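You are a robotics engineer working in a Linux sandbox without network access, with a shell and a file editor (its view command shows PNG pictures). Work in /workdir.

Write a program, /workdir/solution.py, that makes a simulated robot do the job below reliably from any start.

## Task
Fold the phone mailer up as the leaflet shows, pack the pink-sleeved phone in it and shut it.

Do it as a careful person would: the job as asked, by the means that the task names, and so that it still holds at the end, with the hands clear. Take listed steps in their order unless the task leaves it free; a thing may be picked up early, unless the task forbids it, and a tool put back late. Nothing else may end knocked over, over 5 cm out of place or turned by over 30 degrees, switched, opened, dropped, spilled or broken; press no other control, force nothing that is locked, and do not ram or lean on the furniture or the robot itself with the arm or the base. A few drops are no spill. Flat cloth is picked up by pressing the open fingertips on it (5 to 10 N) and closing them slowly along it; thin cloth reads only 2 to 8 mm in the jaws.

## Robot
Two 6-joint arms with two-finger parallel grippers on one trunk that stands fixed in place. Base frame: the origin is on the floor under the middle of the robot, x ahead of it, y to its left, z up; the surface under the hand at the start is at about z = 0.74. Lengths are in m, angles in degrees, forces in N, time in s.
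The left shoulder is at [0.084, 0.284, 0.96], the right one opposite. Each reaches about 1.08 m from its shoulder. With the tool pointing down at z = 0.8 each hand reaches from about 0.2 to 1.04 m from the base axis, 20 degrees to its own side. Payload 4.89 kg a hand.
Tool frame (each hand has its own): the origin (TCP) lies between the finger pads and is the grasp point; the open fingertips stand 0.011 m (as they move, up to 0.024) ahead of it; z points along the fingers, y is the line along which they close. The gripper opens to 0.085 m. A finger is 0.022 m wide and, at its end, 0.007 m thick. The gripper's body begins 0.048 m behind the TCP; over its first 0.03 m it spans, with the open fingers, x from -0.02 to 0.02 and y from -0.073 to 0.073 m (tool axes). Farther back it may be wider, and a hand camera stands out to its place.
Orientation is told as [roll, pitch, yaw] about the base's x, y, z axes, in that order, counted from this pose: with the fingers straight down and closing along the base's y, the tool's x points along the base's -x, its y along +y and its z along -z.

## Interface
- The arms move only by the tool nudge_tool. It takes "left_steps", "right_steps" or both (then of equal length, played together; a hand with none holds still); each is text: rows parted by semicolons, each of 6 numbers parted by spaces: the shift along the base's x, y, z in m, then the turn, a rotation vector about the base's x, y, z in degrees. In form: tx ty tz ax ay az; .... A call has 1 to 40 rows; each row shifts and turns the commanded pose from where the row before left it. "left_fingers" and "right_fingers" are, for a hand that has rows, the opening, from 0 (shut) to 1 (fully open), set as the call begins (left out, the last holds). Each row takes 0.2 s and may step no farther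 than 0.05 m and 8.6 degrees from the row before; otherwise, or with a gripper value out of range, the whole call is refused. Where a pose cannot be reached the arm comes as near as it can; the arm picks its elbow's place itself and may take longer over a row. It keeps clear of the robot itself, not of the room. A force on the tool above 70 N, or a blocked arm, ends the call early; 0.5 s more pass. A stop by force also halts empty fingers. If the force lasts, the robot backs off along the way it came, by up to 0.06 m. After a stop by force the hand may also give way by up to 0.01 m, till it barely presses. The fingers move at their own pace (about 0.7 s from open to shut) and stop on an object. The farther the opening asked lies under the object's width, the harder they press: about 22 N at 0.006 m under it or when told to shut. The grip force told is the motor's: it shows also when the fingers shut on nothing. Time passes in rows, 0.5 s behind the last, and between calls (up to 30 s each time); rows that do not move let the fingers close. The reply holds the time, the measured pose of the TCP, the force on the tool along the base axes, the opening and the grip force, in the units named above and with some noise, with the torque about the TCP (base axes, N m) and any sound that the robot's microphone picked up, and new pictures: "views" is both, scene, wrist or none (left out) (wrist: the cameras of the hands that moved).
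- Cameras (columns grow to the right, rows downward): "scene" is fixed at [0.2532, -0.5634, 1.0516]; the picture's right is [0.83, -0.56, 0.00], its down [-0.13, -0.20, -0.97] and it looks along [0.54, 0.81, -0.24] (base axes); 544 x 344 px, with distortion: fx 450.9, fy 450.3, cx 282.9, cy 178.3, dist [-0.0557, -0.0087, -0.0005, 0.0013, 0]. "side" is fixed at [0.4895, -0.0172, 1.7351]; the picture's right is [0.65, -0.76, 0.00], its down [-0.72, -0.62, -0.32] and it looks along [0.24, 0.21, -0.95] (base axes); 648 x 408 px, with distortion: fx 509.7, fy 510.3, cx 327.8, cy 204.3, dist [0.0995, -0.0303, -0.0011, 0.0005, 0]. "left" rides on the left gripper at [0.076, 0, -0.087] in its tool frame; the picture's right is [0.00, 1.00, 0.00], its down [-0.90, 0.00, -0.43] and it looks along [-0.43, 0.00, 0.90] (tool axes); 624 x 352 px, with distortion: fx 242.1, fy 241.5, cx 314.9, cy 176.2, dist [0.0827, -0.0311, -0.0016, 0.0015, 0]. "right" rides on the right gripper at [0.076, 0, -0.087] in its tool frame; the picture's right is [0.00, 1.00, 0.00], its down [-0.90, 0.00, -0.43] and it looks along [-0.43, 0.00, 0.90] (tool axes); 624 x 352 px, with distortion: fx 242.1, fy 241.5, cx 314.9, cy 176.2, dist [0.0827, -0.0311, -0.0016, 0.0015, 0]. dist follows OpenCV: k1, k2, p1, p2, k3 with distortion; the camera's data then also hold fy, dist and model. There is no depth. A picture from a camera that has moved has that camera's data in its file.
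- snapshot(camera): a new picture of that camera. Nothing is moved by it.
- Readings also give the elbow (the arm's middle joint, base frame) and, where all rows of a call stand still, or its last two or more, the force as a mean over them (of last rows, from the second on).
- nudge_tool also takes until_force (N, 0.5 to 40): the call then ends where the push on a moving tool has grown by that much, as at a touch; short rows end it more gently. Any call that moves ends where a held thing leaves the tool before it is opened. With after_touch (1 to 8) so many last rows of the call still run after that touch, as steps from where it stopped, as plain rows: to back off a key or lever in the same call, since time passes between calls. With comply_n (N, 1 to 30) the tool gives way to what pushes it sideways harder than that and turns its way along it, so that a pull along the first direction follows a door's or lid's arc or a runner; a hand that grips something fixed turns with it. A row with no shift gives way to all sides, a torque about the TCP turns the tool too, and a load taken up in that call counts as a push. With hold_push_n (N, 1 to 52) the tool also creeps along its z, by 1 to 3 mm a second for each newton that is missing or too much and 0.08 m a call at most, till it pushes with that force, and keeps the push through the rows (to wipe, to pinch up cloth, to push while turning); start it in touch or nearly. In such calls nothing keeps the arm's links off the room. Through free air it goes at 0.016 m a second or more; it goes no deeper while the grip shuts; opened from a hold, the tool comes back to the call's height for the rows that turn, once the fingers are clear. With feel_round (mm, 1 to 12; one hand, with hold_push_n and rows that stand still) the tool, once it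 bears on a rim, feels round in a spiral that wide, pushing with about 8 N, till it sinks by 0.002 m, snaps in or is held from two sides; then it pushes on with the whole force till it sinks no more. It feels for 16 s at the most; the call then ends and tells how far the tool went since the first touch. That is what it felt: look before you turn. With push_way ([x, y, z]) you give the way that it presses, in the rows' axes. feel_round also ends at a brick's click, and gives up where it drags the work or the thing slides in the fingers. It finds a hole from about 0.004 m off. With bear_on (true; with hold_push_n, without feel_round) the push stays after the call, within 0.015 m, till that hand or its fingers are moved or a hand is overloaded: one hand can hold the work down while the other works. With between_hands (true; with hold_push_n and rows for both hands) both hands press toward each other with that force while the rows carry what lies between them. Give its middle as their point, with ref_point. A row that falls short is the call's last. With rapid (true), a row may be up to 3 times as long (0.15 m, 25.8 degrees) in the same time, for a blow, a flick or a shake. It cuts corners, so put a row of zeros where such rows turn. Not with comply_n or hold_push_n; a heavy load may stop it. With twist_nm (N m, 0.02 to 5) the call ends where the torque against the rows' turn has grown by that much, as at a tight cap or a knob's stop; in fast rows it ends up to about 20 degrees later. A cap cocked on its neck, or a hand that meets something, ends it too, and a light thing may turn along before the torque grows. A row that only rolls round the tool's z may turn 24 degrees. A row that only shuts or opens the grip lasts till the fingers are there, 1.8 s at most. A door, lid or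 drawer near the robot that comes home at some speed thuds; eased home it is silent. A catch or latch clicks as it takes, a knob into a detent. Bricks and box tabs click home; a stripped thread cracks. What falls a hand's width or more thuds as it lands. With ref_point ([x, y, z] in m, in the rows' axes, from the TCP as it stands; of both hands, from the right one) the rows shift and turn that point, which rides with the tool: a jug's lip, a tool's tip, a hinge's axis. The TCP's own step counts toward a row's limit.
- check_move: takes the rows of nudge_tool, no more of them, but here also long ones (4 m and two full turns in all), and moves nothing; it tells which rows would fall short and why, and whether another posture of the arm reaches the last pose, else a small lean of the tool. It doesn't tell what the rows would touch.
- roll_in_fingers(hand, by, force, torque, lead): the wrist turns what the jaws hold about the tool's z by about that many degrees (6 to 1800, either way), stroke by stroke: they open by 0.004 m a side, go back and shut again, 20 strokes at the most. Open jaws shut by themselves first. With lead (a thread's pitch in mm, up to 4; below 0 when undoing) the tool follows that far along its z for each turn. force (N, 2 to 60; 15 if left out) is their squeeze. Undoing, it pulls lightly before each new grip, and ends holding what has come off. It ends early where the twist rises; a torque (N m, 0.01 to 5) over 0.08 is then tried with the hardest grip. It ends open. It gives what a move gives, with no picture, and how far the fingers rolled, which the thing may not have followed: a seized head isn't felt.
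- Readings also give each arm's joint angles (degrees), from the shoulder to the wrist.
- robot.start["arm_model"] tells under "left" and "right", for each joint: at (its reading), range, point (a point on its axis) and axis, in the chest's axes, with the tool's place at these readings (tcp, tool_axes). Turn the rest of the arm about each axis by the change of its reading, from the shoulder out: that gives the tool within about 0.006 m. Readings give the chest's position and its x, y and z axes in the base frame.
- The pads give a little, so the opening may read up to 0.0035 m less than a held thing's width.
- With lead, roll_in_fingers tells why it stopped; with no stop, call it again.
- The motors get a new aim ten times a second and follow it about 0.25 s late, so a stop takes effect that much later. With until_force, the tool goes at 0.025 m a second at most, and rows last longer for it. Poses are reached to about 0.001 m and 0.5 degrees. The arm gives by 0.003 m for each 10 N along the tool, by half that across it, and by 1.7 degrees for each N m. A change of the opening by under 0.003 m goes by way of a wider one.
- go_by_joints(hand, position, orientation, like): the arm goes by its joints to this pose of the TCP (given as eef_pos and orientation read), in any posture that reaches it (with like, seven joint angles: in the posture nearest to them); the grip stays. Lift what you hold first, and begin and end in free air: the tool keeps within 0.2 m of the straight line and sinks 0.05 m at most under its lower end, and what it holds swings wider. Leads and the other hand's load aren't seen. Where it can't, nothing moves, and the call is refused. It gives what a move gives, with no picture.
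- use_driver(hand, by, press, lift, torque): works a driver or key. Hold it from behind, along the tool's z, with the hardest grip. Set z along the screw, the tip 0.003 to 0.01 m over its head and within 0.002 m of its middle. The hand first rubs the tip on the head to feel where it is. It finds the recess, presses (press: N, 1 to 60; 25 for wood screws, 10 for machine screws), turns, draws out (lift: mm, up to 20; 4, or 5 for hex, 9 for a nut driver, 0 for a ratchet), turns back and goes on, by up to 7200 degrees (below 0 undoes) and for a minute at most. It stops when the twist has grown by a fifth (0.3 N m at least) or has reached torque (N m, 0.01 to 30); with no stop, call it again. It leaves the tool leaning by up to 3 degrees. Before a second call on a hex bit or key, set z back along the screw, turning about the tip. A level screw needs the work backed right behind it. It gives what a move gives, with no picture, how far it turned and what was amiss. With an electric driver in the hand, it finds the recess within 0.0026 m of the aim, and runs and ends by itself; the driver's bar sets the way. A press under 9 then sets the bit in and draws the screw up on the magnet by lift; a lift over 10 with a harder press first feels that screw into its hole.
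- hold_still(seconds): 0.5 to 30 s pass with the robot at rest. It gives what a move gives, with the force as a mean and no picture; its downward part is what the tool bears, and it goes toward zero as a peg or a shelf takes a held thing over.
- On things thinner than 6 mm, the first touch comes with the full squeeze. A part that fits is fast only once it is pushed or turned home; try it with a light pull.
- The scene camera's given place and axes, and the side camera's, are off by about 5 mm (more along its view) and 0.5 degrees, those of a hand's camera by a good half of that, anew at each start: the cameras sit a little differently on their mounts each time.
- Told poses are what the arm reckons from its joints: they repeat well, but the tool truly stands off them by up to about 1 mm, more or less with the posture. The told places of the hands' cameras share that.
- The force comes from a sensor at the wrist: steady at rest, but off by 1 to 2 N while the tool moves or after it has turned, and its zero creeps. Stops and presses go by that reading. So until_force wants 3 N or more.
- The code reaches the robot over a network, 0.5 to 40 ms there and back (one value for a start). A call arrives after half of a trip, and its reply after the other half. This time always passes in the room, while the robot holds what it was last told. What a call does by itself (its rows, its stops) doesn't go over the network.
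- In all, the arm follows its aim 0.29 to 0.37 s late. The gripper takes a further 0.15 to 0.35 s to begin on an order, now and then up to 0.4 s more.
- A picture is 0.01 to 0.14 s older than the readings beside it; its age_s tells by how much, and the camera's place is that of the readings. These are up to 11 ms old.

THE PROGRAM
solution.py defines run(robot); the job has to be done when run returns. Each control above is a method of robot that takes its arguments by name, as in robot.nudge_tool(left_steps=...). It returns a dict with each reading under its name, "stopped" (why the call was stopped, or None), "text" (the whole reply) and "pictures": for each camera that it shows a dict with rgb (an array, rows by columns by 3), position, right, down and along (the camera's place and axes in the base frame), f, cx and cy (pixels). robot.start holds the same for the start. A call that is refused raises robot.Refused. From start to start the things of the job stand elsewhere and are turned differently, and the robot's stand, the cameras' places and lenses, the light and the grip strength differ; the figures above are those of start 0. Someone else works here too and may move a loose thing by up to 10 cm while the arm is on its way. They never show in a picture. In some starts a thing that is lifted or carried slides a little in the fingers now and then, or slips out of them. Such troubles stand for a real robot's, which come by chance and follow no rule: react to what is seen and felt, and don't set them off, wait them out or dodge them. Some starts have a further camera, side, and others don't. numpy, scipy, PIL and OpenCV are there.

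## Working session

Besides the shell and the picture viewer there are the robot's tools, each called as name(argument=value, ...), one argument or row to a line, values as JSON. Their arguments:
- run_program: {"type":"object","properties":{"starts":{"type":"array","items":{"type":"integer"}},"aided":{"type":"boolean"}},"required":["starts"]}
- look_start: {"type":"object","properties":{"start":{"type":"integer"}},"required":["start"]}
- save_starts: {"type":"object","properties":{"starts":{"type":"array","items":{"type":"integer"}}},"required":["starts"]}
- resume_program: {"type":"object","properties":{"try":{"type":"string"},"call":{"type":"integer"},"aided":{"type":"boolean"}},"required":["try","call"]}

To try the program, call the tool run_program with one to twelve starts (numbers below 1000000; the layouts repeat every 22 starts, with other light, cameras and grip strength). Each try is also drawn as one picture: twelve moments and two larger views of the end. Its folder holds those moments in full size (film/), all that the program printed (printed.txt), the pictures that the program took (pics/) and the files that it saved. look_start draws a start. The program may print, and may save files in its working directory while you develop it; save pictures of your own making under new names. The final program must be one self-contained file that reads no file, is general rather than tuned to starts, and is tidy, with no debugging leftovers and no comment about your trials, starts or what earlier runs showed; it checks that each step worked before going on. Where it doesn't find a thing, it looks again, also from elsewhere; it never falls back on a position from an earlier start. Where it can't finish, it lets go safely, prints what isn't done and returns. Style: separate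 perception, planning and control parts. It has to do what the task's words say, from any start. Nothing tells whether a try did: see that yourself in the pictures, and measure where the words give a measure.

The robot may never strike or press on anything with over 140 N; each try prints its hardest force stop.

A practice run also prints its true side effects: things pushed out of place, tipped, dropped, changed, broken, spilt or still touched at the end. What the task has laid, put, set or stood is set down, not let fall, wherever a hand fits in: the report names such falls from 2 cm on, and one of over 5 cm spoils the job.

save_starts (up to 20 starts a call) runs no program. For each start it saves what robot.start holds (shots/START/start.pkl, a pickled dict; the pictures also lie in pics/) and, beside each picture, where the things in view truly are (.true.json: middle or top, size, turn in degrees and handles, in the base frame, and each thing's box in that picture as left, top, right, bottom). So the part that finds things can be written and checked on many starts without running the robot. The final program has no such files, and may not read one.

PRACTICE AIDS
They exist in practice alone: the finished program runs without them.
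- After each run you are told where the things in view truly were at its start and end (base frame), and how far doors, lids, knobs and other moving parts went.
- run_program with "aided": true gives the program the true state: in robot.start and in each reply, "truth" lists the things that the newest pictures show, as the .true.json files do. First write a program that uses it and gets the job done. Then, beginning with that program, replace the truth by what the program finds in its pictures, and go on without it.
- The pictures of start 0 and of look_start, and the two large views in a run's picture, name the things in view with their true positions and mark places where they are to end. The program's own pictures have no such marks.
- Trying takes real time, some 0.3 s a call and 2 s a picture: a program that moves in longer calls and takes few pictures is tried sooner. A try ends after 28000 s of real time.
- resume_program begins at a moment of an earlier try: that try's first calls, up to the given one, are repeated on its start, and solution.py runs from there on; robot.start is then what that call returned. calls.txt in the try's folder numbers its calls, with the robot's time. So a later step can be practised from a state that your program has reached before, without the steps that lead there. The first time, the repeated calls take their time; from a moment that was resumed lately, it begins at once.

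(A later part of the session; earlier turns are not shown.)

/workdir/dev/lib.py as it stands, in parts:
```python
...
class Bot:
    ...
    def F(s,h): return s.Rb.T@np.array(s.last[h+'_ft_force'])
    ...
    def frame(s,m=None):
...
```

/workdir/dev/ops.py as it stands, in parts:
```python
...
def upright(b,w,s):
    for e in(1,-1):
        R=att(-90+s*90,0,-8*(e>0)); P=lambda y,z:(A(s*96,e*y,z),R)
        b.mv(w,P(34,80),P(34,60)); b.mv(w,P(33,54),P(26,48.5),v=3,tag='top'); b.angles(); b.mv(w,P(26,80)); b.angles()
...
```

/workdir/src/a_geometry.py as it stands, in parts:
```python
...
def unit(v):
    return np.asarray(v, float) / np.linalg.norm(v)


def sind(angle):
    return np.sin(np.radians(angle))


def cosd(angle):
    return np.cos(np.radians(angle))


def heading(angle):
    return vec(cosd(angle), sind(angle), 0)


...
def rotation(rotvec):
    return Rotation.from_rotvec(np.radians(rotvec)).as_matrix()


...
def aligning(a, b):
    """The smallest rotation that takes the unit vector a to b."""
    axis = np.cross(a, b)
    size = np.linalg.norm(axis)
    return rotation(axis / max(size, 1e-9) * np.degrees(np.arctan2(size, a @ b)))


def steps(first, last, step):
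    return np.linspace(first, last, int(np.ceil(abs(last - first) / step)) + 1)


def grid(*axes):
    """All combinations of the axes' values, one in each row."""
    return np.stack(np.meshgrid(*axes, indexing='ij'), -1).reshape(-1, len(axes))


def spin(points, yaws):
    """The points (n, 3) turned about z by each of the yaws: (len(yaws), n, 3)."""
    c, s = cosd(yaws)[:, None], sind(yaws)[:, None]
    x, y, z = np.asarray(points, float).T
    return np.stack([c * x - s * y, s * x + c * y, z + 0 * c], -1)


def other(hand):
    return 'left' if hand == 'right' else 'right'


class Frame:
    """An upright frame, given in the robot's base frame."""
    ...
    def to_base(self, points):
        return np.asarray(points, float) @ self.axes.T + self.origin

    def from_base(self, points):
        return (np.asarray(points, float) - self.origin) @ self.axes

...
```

```bash
cd /workdir && cat > src/c_paths.py <<'E'
# ============================================================================
# Planning: paths of the fingertips, in the box frame
# ============================================================================

FRONT = -90         # azimuth of the box's front
LID_BACK = 25       # how far the lid leans back once the back wall stands

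# A stretch of motion: poses to pass, the opening to take at its start, mm for
# each row, and seconds to stay at its end so that a crease takes its set.
Move = namedtuple('Move', 'poses grip speed dwell', defaults=(None, 40, 0))
# A fingertip that pins the box down, and the force that it is to feel.
Hold = namedtuple('Hold', 'point axes force')


def attitude(camera, lean_x=0.0, lean_y=0.0):
    """Fingers down with the camera at this azimuth, then the wrist leaning toward x and y."""
    x = heading(camera)
    return rotation(-lean_y * X) @ rotation(lean_x * Y) @ np.c_[x, np.cross(x, Z), -Z]


def outside(side):
    return FRONT + 90 * side


def tip_ahead(opening):
    """How far the fingertips' ends stand ahead of the TCP."""
    return np.sqrt(57.5 ** 2 - (opening / 2 - 5.7) ** 2) - 33.2


def tip_corners(axes):
    """The corners of the shut fingertips' end, from its middle."""
    return grid([-11, 11], [-7, 7], [0]) @ axes.T


def tip_extent(axes, way):
    return (tip_corners(axes) @ way).max()


def face_on(point, axes, push, overlap=0):
    """The pose in which the shut fingers' face toward `push` meets the point, that far from their end."""
    corners = tip_corners(axes)
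    lead = corners @ push
    middle = corners[lead > lead.max() - 3].mean(0)
    return point + axes[:, 2] * overlap - middle - push * (lead.max() - middle @ push), axes


def raised(pose, by):
    return pose[0] + by, pose[1]


class Crease:
    """A level crease through a point; its panel lies toward `outward` at angle 0."""

    def __init__(self, x, y, outward):
        self.origin, self.outward = vec(x, y, CARD / 2), outward
        self.axis = np.cross(outward, Z)

    def radial(self, angle):
        return self.outward * cosd(angle) + Z * sind(angle)

    def tangent(self, angle):
        return self.radial(angle + 90)

    def point(self, angle, radius, along=0.0, above=-CARD / 2):
        return self.origin + radius * self.radial(angle) + above * self.tangent(angle) + along * self.axis


def park_pose(side):
    """Where the working hand waits and looks between two folds."""
    return vec(160 * side, -60, 170), attitude(FRONT)


def back_wall_hold(side):
    return Hold(vec(0, -30, CARD), attitude(FRONT, -35 * side, -20), vec(-2 * side, -8, 30))


def front_wall_hold(side):
    return Hold(vec(5 * side, 14, CARD), attitude(FRONT, -35 * side), vec(0, 8, 30))


def base_hold(side):
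    return Hold(vec(-45 * side, -3, CARD), attitude(outside(-side), -15 * side), vec(-6 * side, 0, 30))


def rim_hold(side):
    return Hold(vec(-107 * side, -5, RIM - 2), attitude(outside(-side), -16 * side), vec(-2 * side, 0, 32))


def hold_moves(hold):
    """Over the place, just above the card, and pressing."""
    touch = hold.point + Z * tip_extent(hold.axes, -Z)
    above = vec(*touch[:2], max(touch[2] + 30, 85))
    return [Move([(above, hold.axes)], grip=0), Move([(touch + 5 * Z, hold.axes)], speed=10),
            Move([(touch - 5 * Z, hold.axes)], speed=3)]


class EdgeLift:
    """Lifting a flat panel by friction, with a fingertip's face pressed against its edge."""

    def __init__(self, crease, radius, along, normal, axes, force, top):
        self.crease, self.radius, self.along, self.normal = crease, radius, along, normal
        self.axes, self.force, self.top = axes, force, top

    def pose(self, angle, squeeze):
        turn = rotation(self.crease.axis * angle)
        edge = np.cross(Z, self.normal)
        follow = aligning(edge, turn @ edge)
        point = self.crease.point(angle, self.radius, self.along) + turn @ (0.3 * Z - squeeze * self.normal)
        return face_on(point, follow @ self.axes, -follow @ self.normal)

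    def approach(self):
        return Move([raised(self.pose(0, -9), 60 * Z), self.pose(0, -7)], grip=0)

    def lift(self, squeeze):
        return Move([self.pose(angle, squeeze) for angle in steps(0, self.top, min(10, 800 / self.radius))[1:]])

    def leave(self):
        return Move([self.pose(self.top, -6)], speed=10)

    def moves(self):
        return [self.approach(), self.lift(5), self.leave()]


class Overfold:
    """Pressing a wall far past upright, so that it springs back to about upright."""

    def __init__(self, crease, along, axes, start, top):
        self.crease, self.along, self.axes, self.start, self.top = crease, along, axes, start, top

    def pose(self, angle):
        push = self.crease.tangent(angle)
        point = self.crease.point(angle, np.interp(angle, [100, 170], [34, 40]), self.along, -1)
        return point - push * tip_extent(self.axes, push), self.axes

    def sweep(self, first, last):
        return Move([self.pose(angle) for angle in steps(first, last, 10)])

    def wall_angle(self, pose):
        """The angle of the wall under a fingertip that is truly at this pose."""
        corners = tip_corners(pose[1]) + pose[0] - self.crease.origin
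        out, up = corners @ self.crease.outward, corners[:, 2]
        return np.degrees(np.arctan2(up, out) + np.arcsin(CARD / 2 / np.hypot(out, up))).max() - 3

    def moves(self):
        return [self.sweep(self.start, self.top + 20), self.sweep(self.top + 20, 75)]


# A wall's fold: the lift of an edge, the moves that raise it, its overfold and the way out.
WallFold = namedtuple('WallFold', 'lift rise overfold leave')


def back_wall_fold(side):
    """The back wall is raised by the lid, whose wing has an edge that a finger can get under."""
    crease, normal = Crease(0, 59, Y), unit((15 * side, 43, 0))
    along, radius, camera = 113 * side, 101.7, FRONT - 19 * side
    lift = EdgeLift(Crease(0, 112, Y), radius, along, normal, attitude(camera), 12, 38)
    pushing, pressing = attitude(camera, 25 * side), attitude(FRONT, 30 * side, 15)

    def at_lid(wall, squeeze):
        lid = wall + np.interp(wall, [0, 12], [11, 21])
        point = crease.point(wall, 53, along, 0) + (radius - squeeze) * crease.radial(lid)
        return face_on(point - CARD / 2 * crease.tangent(lid), pushing, -normal, 15)

    def at_wall(angle, radius, along):
        return face_on(crease.point(angle, radius, along * side, 1), pressing, crease.tangent(angle))

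    rise = [Move([raised(at_lid(0, -12), 40 * Z), at_lid(0, -8)], speed=25),
            Move([at_lid(angle, 2) for angle in steps(0, 68, 5)]),
            Move([at_wall(108, 125, 100), at_wall(102, 42, 55)], speed=15)]
    overfold = Overfold(crease, 50 * side, pressing, 102, 151)
    leave = Move([raised(overfold.pose(75), vec(60 * side, 40, 0)), (vec(185 * side, 115, 80), attitude(FRONT, 15 * side))])
    return WallFold(lift, rise, overfold, leave)


def front_wall_fold(side):
    crease, along, radius = Crease(0, -59, -Y), -35 * side, 53
    lift = EdgeLift(crease, radius, along, -Y, attitude(FRONT), 15, 48)
    pushing = attitude(FRONT, 0, -15)

    def at_edge(angle, squeeze):
        return face_on(crease.point(angle, radius - squeeze, along), pushing, -pushing[:, 0], 9)

    def at_face(angle):
        axes = attitude(FRONT, side * np.interp(angle, [80, 110], [0, 25]), -15)
        return face_on(crease.point(angle, 43, along, 1), axes, crease.tangent(angle))

    rise = [Move([raised(at_edge(18, -10), 20 * Z), raised(at_edge(18, 0), -8 * Y)], speed=20),
            Move([at_edge(angle, np.interp(angle, [40, 60], [3, 0])) for angle in steps(18, 70, 10)]
                 + [at_face(angle) for angle in steps(80, 110, 10)])]
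    overfold = Overfold(crease, along, at_face(110)[1], 115, 149)
    leave = Move([raised(overfold.pose(75), vec(0, -20, 10)), (vec(70 * side, -105, 90), attitude(FRONT, 15 * side))])
    return WallFold(lift, rise, overfold, leave)


def ear_moves(side, end):
    """Sweep the ear at the front (end -1) or back (+1) in, nearly flat against its wall."""
    hinge = vec(100 * side, 59 * end, 0)

    def pose(angle, off=0):
        axes = attitude(FRONT, side * np.interp(angle, [80, 130], [48, 35]),
                        -end * np.interp(angle, [100, 150], [0, 18]))
        radial = vec(side * cosd(angle), -end * sind(angle), 0)
        push = vec(-side * sind(angle), -end * cosd(angle), 0)
        corners = tip_corners(axes)
        leading = corners[np.argmax(corners @ push)]
        radius = np.interp(angle, [0, 90, 140], [42, 35, 40]) - leading @ radial * np.interp(angle, [90, 140], [0, 1])
        point = hinge + radius * radial - push * (leading @ push + 1 + off)
        point[2] = tip_extent(axes, -Z) + np.interp(angle, [30, 90], [12, 6.5])
        return point, axes

    start = pose(-48, 8)
    return [Move([(start[0] + vec(20 * side, 18 * end, 70), attitude(FRONT, 30 * side)),
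                  raised(start, 15 * end * Y)], grip=0),
            Move([pose(angle) for angle in steps(-48, 166, 12)], dwell=10),
            Move([pose(angle) for angle in steps(166, 75, 15)[1:]]
                 + [(pose(75)[0] + vec(45 * side, 0, 70), attitude(FRONT, 30 * side))])]


def upright_moves(side):
    """Press the ears' tops down, which pulls the front and back walls upright."""
    moves = []
    for end in (1, -1):
        axes = attitude(outside(side), 0, -8 * (end > 0))
        over, near, top, down, up = ((vec(96 * side, y * end, z), axes)
                                     for y, z in ((34, 80), (34, 60), (33, 54), (26, 48.5), (26, 80)))
        moves += [Move([over, near], grip=0), Move([top, down], speed=3), Move([up])]
    return moves


def side_lift(side):
    return EdgeLift(Crease(159 * side, 0, side * X), 54, 0, side * X, attitude(outside(side)), 12, 56)


def side_raise_moves(side):
    """Raise the side wall by its lifted inner half, then crease its top over the ears."""
    crease, axes = Crease(103 * side, 0, side * X), attitude(outside(side))

    def pose(wall, strip, inner, squeeze=2):
        bend = crease.origin + 53.3 * crease.radial(wall) + 6.7 * crease.radial(wall + strip)
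        angle = wall + strip + inner
        push = crease.tangent(angle)
        if angle < 80:
            return face_on(bend + (50 - squeeze) * crease.radial(angle) - CARD / 2 * push, axes, -side * X, 13)
        return bend + 37 * crease.radial(angle) - push * (tip_extent(axes, push) + 0.5), axes

    def at(x, z, lean):
        leaning = attitude(outside(side), lean * side)
        return vec(x * side, 0, z) + 11 * leaning[:, 0], leaning

    start = pose(0, 0, 17, 0)
    return [Move([raised(start, vec(15 * side, 0, 30)), raised(start, 10 * side * X)], speed=25),
            Move([pose(0, 0, 17)], speed=6),
            Move([pose(wall, 0.55 * min(wall, 20), 17 + 0.85 * min(wall, 20)) for wall in steps(0, 40, 7)[1:]]
                 + [pose(wall, 11, 30, 0) for wall in steps(40, 90, 7)[1:]]),
            Move([at(139, 92, 0), at(184, 80, 0), at(185, 64, 25)], speed=20),
            Move([at(104, 64, 25)], speed=12),
            Move([at(96, 62, 15), at(90, 56, 0), at(88, 47, 0)], speed=4, dwell=8),
            Move([at(90, 60, 0), at(110, 90, 0), at(150, 120, 0)], speed=15)]


def side_roll_moves(side):
    """Take the side wall between the open fingers, bring it upright and pinch it low down."""
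    def pose(x, z, lean, opening):
        half = max(opening, 9.7) / 2
        return vec(side * (x - half * cosd(lean)), 0, z + half * sind(lean)), attitude(FRONT, lean * side)

    moves = [Move([pose(200, 85, 35, 55), pose(190, 40, 48, 55)], grip=55),
             Move([pose(x, z, 48, 55) for x, z in ((150, 39), (125, 35), (105, 28))], speed=8)]
    for lean, opening, z in ((30, 48, 28), (15, 40, 28), (0, 35, 22), (0, 35, 6), (0, 22, 6), (0, 14, 6), (0, 8, 6)):
        moves.append(Move([pose(104.8, z, lean, opening)] * 2, opening, 6))
    low = pose(104.8, 6, 0, 0)
    return moves + [Move([low] * 3, 13), Move([low] * 3, 24), Move([raised(low, 80 * Z)])]


def side_seat_moves(side):
    """Press the rolled wall's top, so that its tabs click into their slots."""
    over, near, down, clear = ((vec(98 * side, 0, z), attitude(outside(side))) for z in (110, 64, 47, 100))
    return [Move([over], grip=0), Move([near]), Move([down], speed=3, dwell=3), Move([near, clear], speed=10)]


def on_lid(back, x, ahead, up, axes):
    """A pose given from the lid's crease in the axes of the lid, which leans back by this angle."""
    lean = rotation(-back * X)
    return vec(0, 61, 54.4) + lean @ vec(x, -ahead, up), lean @ axes


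# A fold in the shut fingers: the moves up to the grip, and those after it.
GripFold = namedtuple('GripFold', 'take fold')


def wing_fold(side):
    """Twist the wing forward in the fingers, then pinch it flat against the lid."""
    axes = attitude(outside(side), 35 * side)

    def twisted(angle, out=0):
        turn = rotation(-side * angle * Z)
        point = vec(92 * side, 0, 72) + turn @ (16 * side * X - axes[:, 2] * out)
        return on_lid(LID_BACK, point[0], -point[1], point[2], turn @ axes)

    def astride(x, ahead, opening):
        return on_lid(LID_BACK, x * side, ahead + opening / 2, 72, attitude(outside(side), 48 * side))

    take = [Move([raised(twisted(0, 50), vec(12 * side, -30, 0)), twisted(0, 45)], grip=50),
            Move([twisted(0)], speed=20), Move([twisted(0)] * 4, grip=0)]
    fold = [Move([twisted(angle) for angle in np.r_[steps(0, 115, 8)[1:], steps(115, 62, 8)[1:]]]),
            Move([twisted(62)] * 3, grip=30), Move([twisted(62, 50)], speed=20),
            Move([astride(150, 5, 34), astride(138, -8, 34)], grip=34), Move([astride(85, -6, 34)], speed=8),
            Move([astride(80, -2, 26)] * 2 + [astride(66, -2, 26)], 26, 6),
            Move([astride(66, -2, 16)] * 3, 16), Move([astride(66, -2, 9)] * 3, 7, dwell=4),
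            Move([astride(66, -2, 28)] * 2, 28, 5), Move([astride(66, -3, 56)] * 2, 56, 5),
            Move([astride(135, -3, 56)])]
    return GripFold(take, fold)


def flap_fold(side):
    """Bend the tuck flap forward, but not so far that it would not press on the front wall."""
    def pose(back, lean, above=10):
        axes = attitude(outside(side), 0, -lean)
        return on_lid(back, 45 * side, 0, 115, np.eye(3))[0] - axes[:, 2] * above, axes

    start = pose(LID_BACK + 6, 0)
    take = [Move([raised(start, vec(100 * side, -20, 45)), raised(start, 45 * Z)], grip=70),
            Move([start], speed=20), Move([start] * 4, grip=0)]
    fold = [Move([pose(LID_BACK + 6 + 24 * share, 45 * share) for share in steps(0, 1, 0.1)[1:]]
                 + [pose(LID_BACK + 30 * share, 22 + 23 * share) for share in steps(1, 0, 0.15)[1:]]),
            Move([pose(LID_BACK, 22)] * 3, grip=40),
            Move([pose(LID_BACK, 22, 60), raised(pose(LID_BACK, 22, 60), 100 * side * X)])]
    return GripFold(take, fold)


def shut_moves(side):
    """Swing the lid down with one finger on it and one on the flap, then press it home."""
    opening, x = 36, -15 * side

    def way(angle):
        return vec(0, -sind(angle), cosd(angle))

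    def pose(lid, lead=None):
        flap = lid + np.interp(lid, [-LID_BACK, 15 - LID_BACK, 15, 45, 58], [50, 65, 78, 92, 110])
        lead = np.interp(lid, [0, 58], [1, 3.5]) if lead is None else lead
        axes = attitude(outside(side), 0, -np.interp(lid, [-10, 30, 45, 60, 72], [18, 0, 0, 11, 23]))
        push = way(flap + 90)
        corners = -np.sign(axes[1, 1]) * np.outer([opening / 2, opening / 2 + 7], axes[:, 1])
        contact = vec(x, 61, 54.4) + 115 * way(lid) + 25 * way(flap) + push * (lead - CARD / 2)
        return contact - corners[np.argmax(corners @ push)], axes

    def pressing(z):
        return vec(x, -33 - opening / 2 * cosd(30), z - opening / 2 * sind(30)), attitude(outside(side), 0, -30)

    start = pose(-LID_BACK, -15)
    return [Move([raised(start, vec(100 * side, -80, 45)), raised(start, vec(0, -30, 45)), start], grip=opening),
            Move([pose(lid) for lid in steps(-LID_BACK, 73, 6)[1:]], speed=12),
            Move([raised(pose(73), vec(0, -14, -2))], speed=4),
            Move([pressing(75), pressing(54)], speed=6, dwell=8),
            Move([pressing(62)], speed=3), Move([pressing(130)])]


def drag_pose(side, z, turn=0.0):
    """The open fingertips on the outer side wall, the panel that follows them best."""
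    return vec(130 * side, 0, z), attitude(outside(side) + turn)


def carry_pose(camera, z=0.0):
    """The fingers astride the standing front wall."""
    return vec(0, -59, 22 + z), attitude(camera)


def stage_poses(stage, side):
    """All poses of the working hand and of the holding hand in one of the four stages."""
    moves, holds = [Move([park_pose(side)])], [base_hold(side)]
    if stage == 0:
        holds += [back_wall_hold(side), front_wall_hold(side)]
        for fold in (back_wall_fold(side), front_wall_fold(side)):
            moves += fold.lift.moves() + fold.rise + fold.overfold.moves() + [fold.leave]
    if stage in (0, 1):
        moves += ear_moves(side, -1) + ear_moves(side, 1)
    if stage in (1, 2):
        moves += (upright_moves(side) + side_lift(side).moves() + side_raise_moves(side)
                  + side_roll_moves(side) + side_seat_moves(side))
    if stage in (2, 3):
        moves += sum(wing_fold(side), [])
    if stage == 3:
        holds.append(rim_hold(side))
        moves += sum(flap_fold(side), []) + shut_moves(side)
    return [[pose for move in part for pose in move.poses] for part in (moves, sum(map(hold_moves, holds), []))]


E
cat > src/d_plan.py <<'E'
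# ============================================================================
# Planning: the arms' reach, and where the box is worked on
# ============================================================================

SHOULDERS = {'left': vec(60, 420, 960), 'right': vec(60, -420, 960)}
STRETCH_LIMIT = 802     # from shoulder to wrist; the straight arm has 817
STRETCH_EASY = 770
ROLL_LIMIT = 166        # of the last joint

# Where the box lies in one stage, on which of its sides the work is, and by which hand.
Station = namedtuple('Station', 'frame side hand')


def arm_state(hand, tips, cameras, ways):
    """The arm's stretch and its last joint's angle for fingertips with these tool x and z axes."""
    sign = 1 if hand == 'right' else -1
    wrist = tips - 266 * ways - SHOULDERS[hand]
    swing = (np.arctan2(wrist[..., 1], wrist[..., 0])
             - np.arcsin(sign * 134 / np.maximum(np.hypot(wrist[..., 0], wrist[..., 1]), 134)))
    out = np.stack([np.cos(swing), np.sin(swing), 0 * swing], -1)
    link = np.cross(ways, np.cross(Z, out))
    link /= np.linalg.norm(link, axis=-1, keepdims=True)
    joint = wrist - 100 * link
    roll = np.arctan2((np.cross(cameras, link) * ways).sum(-1), -(link * cameras).sum(-1))
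    return np.hypot((joint * out).sum(-1), joint[..., 2]), np.degrees(roll)


def pose_state(hand, pose):
    return arm_state(hand, pose[0], pose[1][:, 0], pose[1][:, 2])


def strain(hand, poses, origins, yaws):
    """How hard it is for the arm to pass these poses with the box at each place; inf if it cannot."""
    tips, cameras, ways = (spin(part, yaws) for part in zip(*[(p, axes[:, 0], axes[:, 2]) for p, axes in poses]))
    stretch, roll = arm_state(hand, tips + origins[:, None], cameras, ways)
    near = np.abs(np.diff(cameras, axis=1)).max(-1) < 0.6
    wraps = (near & (np.abs(np.diff(roll, axis=1)) > 180)).any(1)
    most, turn = stretch.max(1), np.abs(roll).max(1)
    cost = (np.maximum(most - STRETCH_EASY, 0) / 8) ** 2 + (np.maximum(turn - 150, 0) / 8) ** 2
    return np.where((most > STRETCH_LIMIT) | (stretch.min(1) < 280) | (turn > ROLL_LIMIT) | wraps, np.inf, cost)


def can_reach(hand, poses, frame=BASE):
    return np.isfinite(strain(hand, poses, frame.origin[None], vec(frame.yaw))[0])


def station_costs(stage, side, hand, origins, yaws, edge):
    """For each place of the box: the cost of doing a stage there, with this hand on this side."""
    work, hold = stage_poses(stage, side)
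    corners = spin(grid([-105, 105], [-61, 61], [0]), yaws) + origins[:, None]
    overhang = np.maximum(-edge.from_base(corners)[..., 0].min(1) + 4, 0)
    across = spin([side * X], yaws)[:, 0] @ unit(SHOULDERS[hand] - SHOULDERS[other(hand)])
    costs = np.where((overhang > (0 if stage == 3 else 45)) | (across < 0.3), np.inf, (overhang / 15) ** 2)
    for arm, poses in ((other(hand), hold), (hand, work[::12]), (hand, work)):
        open_ = np.isfinite(costs)
        extra = strain(arm, poses, origins[open_], yaws[open_])
        costs[open_] += extra if len(poses) != len(work[::12]) else np.where(np.isfinite(extra), 0, np.inf)
    return costs
E
cat > tmp/t.py <<'E'
import time
exec(''.join(open(f'src/{n}.py').read() for n in('a_geometry','b_see','c_paths','d_plan')))
for e,th in((615,0),(565,0),(565,-45),(612,-45)):
    edge=Frame((*(heading(th)*e)[:2],740),th); t0=time.time()
    G=grid(np.arange(40,181,15.),np.arange(-300,301,25.),np.arange(0,360,10.))
    O=edge.to_base(np.c_[G[:,:2],0*G[:,0]]); Yw=G[:,2]+th
    C={(st,s,h):station_costs(st,s,h,O,Yw,edge) for st in range(4) for s in(1,-1) for h in HANDS}
    print(e,th,'%.1fs'%(time.time()-t0))
    for s in(1,-1):
        for h in HANDS:
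            c=C[0,s,h]+C[1,-s,other(h)]+C[2,s,h]+C[3,-s,other(h)]; i=c.argmin()
            print('  single',s,h,G[i],'%.1f'%c[i],np.isfinite(c).sum(),'| each',*['%s %.1f n%d'%(G[C[st,s,h].argmin()].astype(int),C[st,s,h].min(),np.isfinite(C[st,s,h]).sum()) for st in range(4)])
E
python3 tmp/t.py
```

```text
615 0 1.0s
  single 1 left [  40. -300.    0.] inf 0 | each [ 85 300  70] 3.3 n85 [  85 -250  100] 0.0 n806 [ 100 -175  110] 0.0 n517 [130 -25 140] 2.9 n22
  single 1 right [ 70. -50. 270.] 12.4 3 | each [  70 -300  270] 0.0 n607 [  70 -300  270] 0.0 n1444 [  70 -275  270] 0.0 n876 [  70 -275  270] 0.0 n261
  single -1 left [ 70.  50. 270.] 12.4 3 | each [ 70 150 270] 0.0 n607 [  70 -250  270] 0.0 n1444 [ 70 -75 270] 0.0 n876 [ 70   0 270] 0.0 n261
  single -1 right [  40. -300.    0.] inf 0 | each [  85 -300  110] 3.3 n85 [ 85 225  80] 0.0 n806 [100 125  70] 0.0 n517 [130  25  40] 2.9 n22
565 0 1.2s
  single 1 left [  40. -300.    0.] inf 0 | each [ 130 -225  140] 0.0 n291 [  85 -300  100] 0.0 n937 [  85 -250  100] 0.0 n589 [130 -75 140] 0.0 n110
  single 1 right [ 70. -75. 270.] 0.0 62 | each [  70 -250  270] 0.0 n899 [  70 -300  270] 0.0 n1646 [  70 -300  270] 0.0 n1187 [  70 -300  270] 0.0 n552
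  single -1 left [ 70. -25. 270.] 0.0 62 | each [ 70 -25 270] 0.0 n899 [  70 -300  270] 0.0 n1646 [  70 -200  270] 0.0 n1187 [ 70 -75 270] 0.0 n552
  single -1 right [  40. -300.    0.] inf 0 | each [130 125  50] 0.0 n291 [ 85 225  80] 0.0 n937 [ 85 250  80] 0.0 n589 [130 -50  40] 0.0 n110
565 -45 0.5s
  single 1 left [  40. -300.    0.] inf 0 | each [100 200 180] 2.5 n40 [115 175 180] 0.0 n372 [ 85 300 140] 8.2 n44 [  40 -300    0] inf n0
  single 1 right [  40. -300.    0.] inf 0 | each [115 100   0] 0.0 n166 [130 100 330] 0.0 n457 [130 100 330] 0.0 n394 [130 200 320] 0.0 n71
  single -1 left [  40. -300.    0.] inf 0 | each [100 300 350] 1.8 n33 [115 200   0] 0.0 n406 [ 70 300   0] 9.3 n26 [  40 -300    0] inf n0
  single -1 right [  40. -300.    0.] inf 0 | each [115  50 180] 0.0 n272 [130 100 150] 0.0 n378 [  40 -300    0] inf n0 [  40 -300    0] inf n0
612 -45 0.3s
  single 1 left [  40. -300.    0.] inf 0 | each [ 70 200 180] 19.6 n3 [ 85 300 180] 2.6 n95 [  40 -300    0] inf n0 [  40 -300    0] inf n0
  single 1 right [  40. -300.    0.] inf 0 | each [100 150 350] 1.4 n78 [115 200 340] 1.5 n191 [100 200 320] 3.6 n134 [  40 -300    0] inf n0
  single -1 left [  40. -300.    0.] inf 0 | each [  40 -300    0] inf n0 [ 85 300   0] 2.6 n100 [  40 -300    0] inf n0 [  40 -300    0] inf n0
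  single -1 right [  40. -300.    0.] inf 0 | each [100 125 180] 1.3 n113 [100 175 170] 1.6 n150 [  40 -300    0] inf n0 [  40 -300    0] inf n0
```

```bash
cd /workdir && cat > dev/diag.py <<'E'
import time,sys
exec(''.join(open(f'src/{n}.py').read() for n in('a_geometry','b_see','c_paths','d_plan')))
def ops(side):
    f=lambda ms:[p for m in ms for p in m.poses]
    w=lambda F:f(F.lift.moves()+F.rise+F.overfold.moves()+[F.leave])
    wf=wing_fold(side)
    return dict(back=w(back_wall_fold(side)),front=w(front_wall_fold(side)),earF=f(ear_moves(side,-1)),earB=f(ear_moves(side,1)),up=f(upright_moves(side)),
      rais=f(side_lift(side).moves()+side_raise_moves(side)),roll=f(side_roll_moves(side)),seat=f(side_seat_moves(side)),twist=f(wf.take+wf.fold[:3]),pinch=f(wf.fold[3:]),
      flap=f(sum(flap_fold(side),[])),shut=f(shut_moves(side)),park=[park_pose(side)],
      Hback=f(hold_moves(back_wall_hold(side))),Hfront=f(hold_moves(front_wall_hold(side))),Hbase=f(hold_moves(base_hold(side))),Hrim=f(hold_moves(rim_hold(side))))
ST=['back front earF earB park Hback Hfront Hbase','earF earB up rais roll seat park Hbase','up rais roll seat twist pinch park Hbase','twist pinch flap shut park Hbase Hrim']
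def state(hand,poses,O,Yw):
    t,c,w=(spin(part,Yw) for part in zip(*[(p,a[:,0],a[:,2]) for p,a in poses])); return arm_state(hand,t+O[:,None],c,w)
def diag(e,th,st,side,hand,dy=None):
    edge=Frame((*(heading(th)*e)[:2],740),th)
    G=grid(np.arange(40,181,10.),np.arange(-300,301,25.),np.arange(0,360,10.) if dy is None else [dy]); O=edge.to_base(np.c_[G[:,:2],0*G[:,0]]); Yw=G[:,2]+th
    oh=-edge.from_base(spin(grid([-105,105],[-61,61],[0]),Yw)+O[:,None])[...,0].min(1)+4
    ok=(oh<=(0 if st==3 else 45))&(spin([side*X],Yw)[:,0]@unit(SHOULDERS[hand]-SHOULDERS[other(hand)])>.3); G,O,Yw=G[ok],O[ok],Yw[ok]
    P=ops(side); S={n:state(other(hand) if n[0]=='H' else hand,P[n],O,Yw) for n in ST[st].split()}
    i=np.max([S[n][0].max(1) for n in S],0).argmin()
    print(e,th,'stage',st,side,hand,G[i],' '.join('%s:%d'%(n,S[n][0][i].max())+('(%d..%d)'%(S[n][1][i][0],S[n][1][i][np.abs(S[n][1][i]).argmax()]) if np.abs(S[n][1][i]).max()>150 else '') for n in S))
if __name__=='__main__':
    for e in(565,612):
        for st in(2,3):
            for side in(1,-1): diag(e,-45,st,side,'right')
    for st in range(4): diag(615,0,st,1,'right',270)
E
python3 dev/diag.py
```

```text
565 -45 stage 2 1 right [ 80. 200. 320.] up:441 rais:499 roll:538 seat:456 twist:713 pinch:688 park:434 Hbase:711
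565 -45 stage 2 -1 right [ 80. 275. 160.] up:568 rais:632 roll:683 seat:544 twist:569(-161..-178) pinch:565(-172..-172) park:638 Hbase:692
565 -45 stage 3 1 right [130. 200. 320.] twist:755 pinch:733 flap:637 shut:560 park:470 Hbase:761 Hrim:706
565 -45 stage 3 -1 right [110. 275. 180.] twist:658(-177..-179) pinch:715(175..177) flap:669(-150..-150) shut:700 park:692 Hbase:716 Hrim:650
612 -45 stage 2 1 right [ 80. 200. 320.] up:474 rais:542 roll:583 seat:489 twist:752 pinch:730 park:468 Hbase:758
612 -45 stage 2 -1 right [ 80. 300. 160.] up:616 rais:685 roll:736 seat:592 twist:618(-160..-178) pinch:616(-171..-171) park:686 Hbase:739
612 -45 stage 3 1 right [130. 150. 330.] twist:803 pinch:795 flap:652 shut:548 park:511 Hbase:805 Hrim:743
612 -45 stage 3 -1 right [110. 275. 180.] twist:699(-178..179) pinch:756(174..176) flap:698(-152..-152) shut:719 park:722 Hbase:763 Hrim:697
615 0 stage 0 1 right [  40. -250.  270.] back:726 front:400 earF:533 earB:622 park:470 Hback:623 Hfront:698 Hbase:710
615 0 stage 1 1 right [  40. -100.  270.] earF:532 earB:614 up:530 rais:544 roll:536 seat:543 park:492 Hbase:616
615 0 stage 2 1 right [  40. -100.  270.] up:530 rais:544 roll:536 seat:543 twist:718 pinch:672 park:492 Hbase:616
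615 0 stage 3 1 right [  70. -100.  270.] twist:748 pinch:702 flap:728 shut:680 park:518 Hbase:641 Hrim:605
```

```bash
cd /workdir && cat > tmp/t.py <<'E'
exec(open('dev/diag.py').read().split("if __name__")[0])
np.set_printoptions(linewidth=220)
P=ops(1)
for hand,y in(('right',0),):
    for n in P:
        d,q=state(other(hand) if n[0]=='H' else hand,P[n],vec(680,y,740)[None],vec(-90)); 
        if d.max()>740: print(n,d[0].astype(int))
E
python3 tmp/t.py
```

```text
back [801 793 777 768 759 749 738 745 769 763 753 750 744 739 734 728 721 714 706 697 688 678 667 656 645 642 670 673 666 659 651 644 638 632 629 629 632 637 644 650 658 665 671 677 683 687 712 651]
twist [720 748 729 729 729 729 729 706 685 667 651 638 628 622 619 619 622 629 638 651 665 682 665 651 639 629 623 619 619 619 619 619 622]
flap [706 762 748 748 748 748 748 730 712 695 678 662 648 634 622 612 604 608 612 617 623 629 636 643 643 643 643 641 596]
```

```bash
cd /workdir; ls; ls src dev; wc -l src/*.py dev/*.py; cat src/a_geometry.py
```

```text
dev
mk.sh
pics
runs
shots
solution.py
src
start0
tmp
dev:
diag.py
e1.py
e2.py
e3.py
e4.py
e5.py
e6.py
e7.py
fake.py
lib.py
ops.py
ops_v1.py
reach.py
rect.py
search.py
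tsee.py

src:
a_geometry.py
b_see.py
c_paths.py
d_plan.py
  135 src/a_geometry.py
  246 src/b_see.py
  387 src/c_paths.py
   58 src/d_plan.py
   26 dev/diag.py
   27 dev/e1.py
   18 dev/e2.py
   18 dev/e3.py
   10 dev/e4.py
   22 dev/e5.py
   20 dev/e6.py
    9 dev/e7.py
  102 dev/fake.py
  132 dev/lib.py
  205 dev/ops.py
  205 dev/ops_v1.py
   24 dev/reach.py
   22 dev/rect.py
   39 dev/search.py
   16 dev/tsee.py
 1721 total
"""Fold the phone mailer, pack the pink-sleeved phone in it and shut it.

Lengths are in mm, angles in degrees and forces in N.  A pose is a pair of the
point between the fingertips' ends and the tool's axes.  The box frame has its
origin on the table under the middle of the mailer's base, x along the base and
y toward the lid; a side is +1 or -1, by the sign of x.
"""
import re
from collections import namedtuple

import cv2
import numpy as np
from scipy.optimize import least_squares
from scipy.spatial.transform import Rotation

# ============================================================================
# Geometry
# ============================================================================

X, Y, Z = np.eye(3)
HANDS = ('left', 'right')
TABLE_HEIGHT = 740.0        # until a fingertip has felt it
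CARD = 3.0                  # thickness
RIM = 56.0                  # height of a rolled side wall
PHONE_WIDTH, PHONE_LENGTH, PHONE_HEIGHT = 56.0, 134.0, 21.0

# The right half of the flat blank, anticlockwise from the front wall's notch.
HALF_OUTLINE = [(10, -112), (100, -112), (130, -108), (154, -94), (154, -62),
                (156, -56), (214, -53), (214, 53), (156, 56), (154, 62),
                (154, 94), (130, 108), (100, 110), (92, 114), (111, 124),
                (125, 143), (135, 167), (135, 206), (92, 221), (87, 228),
                (87, 255), (82, 267), (70, 274)]
OUTLINE = np.array(HALF_OUTLINE + [(-x, y) for x, y in HALF_OUTLINE[::-1]], float)


class Trouble(Exception):
    """A step could not be done."""


def vec(*values):
    return np.array(values, float)


def unit(v):
    return np.asarray(v, float) / np.linalg.norm(v)


def sind(angle):
    return np.sin(np.radians(angle))


def cosd(angle):
    return np.cos(np.radians(angle))


def heading(angle):
    return vec(cosd(angle), sind(angle), 0)


def azimuth(v):
    return np.degrees(np.arctan2(v[1], v[0]))


def wrap(angle):
    return (angle + 180) % 360 - 180


def rotation(rotvec):
    return Rotation.from_rotvec(np.radians(rotvec)).as_matrix()


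def rotvec_of(matrix):
    return np.degrees(Rotation.from_matrix(matrix).as_rotvec())


def aligning(a, b):
    """The smallest rotation that takes the unit vector a to b."""
    axis = np.cross(a, b)
    size = np.linalg.norm(axis)
    return rotation(axis / max(size, 1e-9) * np.degrees(np.arctan2(size, a @ b)))


def steps(first, last, step):
    return np.linspace(first, last, int(np.ceil(abs(last - first) / step)) + 1)


def grid(*axes):
    """All combinations of the axes' values, one in each row."""
    return np.stack(np.meshgrid(*axes, indexing='ij'), -1).reshape(-1, len(axes))


def spin(points, yaws):
    """The points (n, 3) turned about z by each of the yaws: (len(yaws), n, 3)."""
    c, s = cosd(yaws)[:, None], sind(yaws)[:, None]
    x, y, z = np.asarray(points, float).T
    return np.stack([c * x - s * y, s * x + c * y, z + 0 * c], -1)


def other(hand):
    return 'left' if hand == 'right' else 'right'


class Frame:
    """An upright frame, given in the robot's base frame."""

    def __init__(self, origin, yaw):
        self.origin = np.array(origin, float)
        self.yaw = float(yaw)
        self.axes = rotation(Z * self.yaw)

    def to_base(self, points):
        return np.asarray(points, float) @ self.axes.T + self.origin

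    def from_base(self, points):
        return (np.asarray(points, float) - self.origin) @ self.axes

    def pose_to_base(self, pose):
        return self.to_base(pose[0]), self.axes @ pose[1]

    def pose_from_base(self, pose):
        return self.from_base(pose[0]), self.axes.T @ pose[1]

    def toward(self, goal, share, turn=None):
        """The frame that lies this share of the way to the goal."""
        turn = wrap(goal.yaw - self.yaw) if turn is None else turn
        return Frame(self.origin + share * (goal.origin - self.origin), self.yaw + share * turn)

    def gap(self, goal):
        """The distance and the angle to the goal."""
        return np.linalg.norm((goal.origin - self.origin)[:2]), abs(wrap(goal.yaw - self.yaw))


BASE = Frame((0, 0, 0), 0)
```

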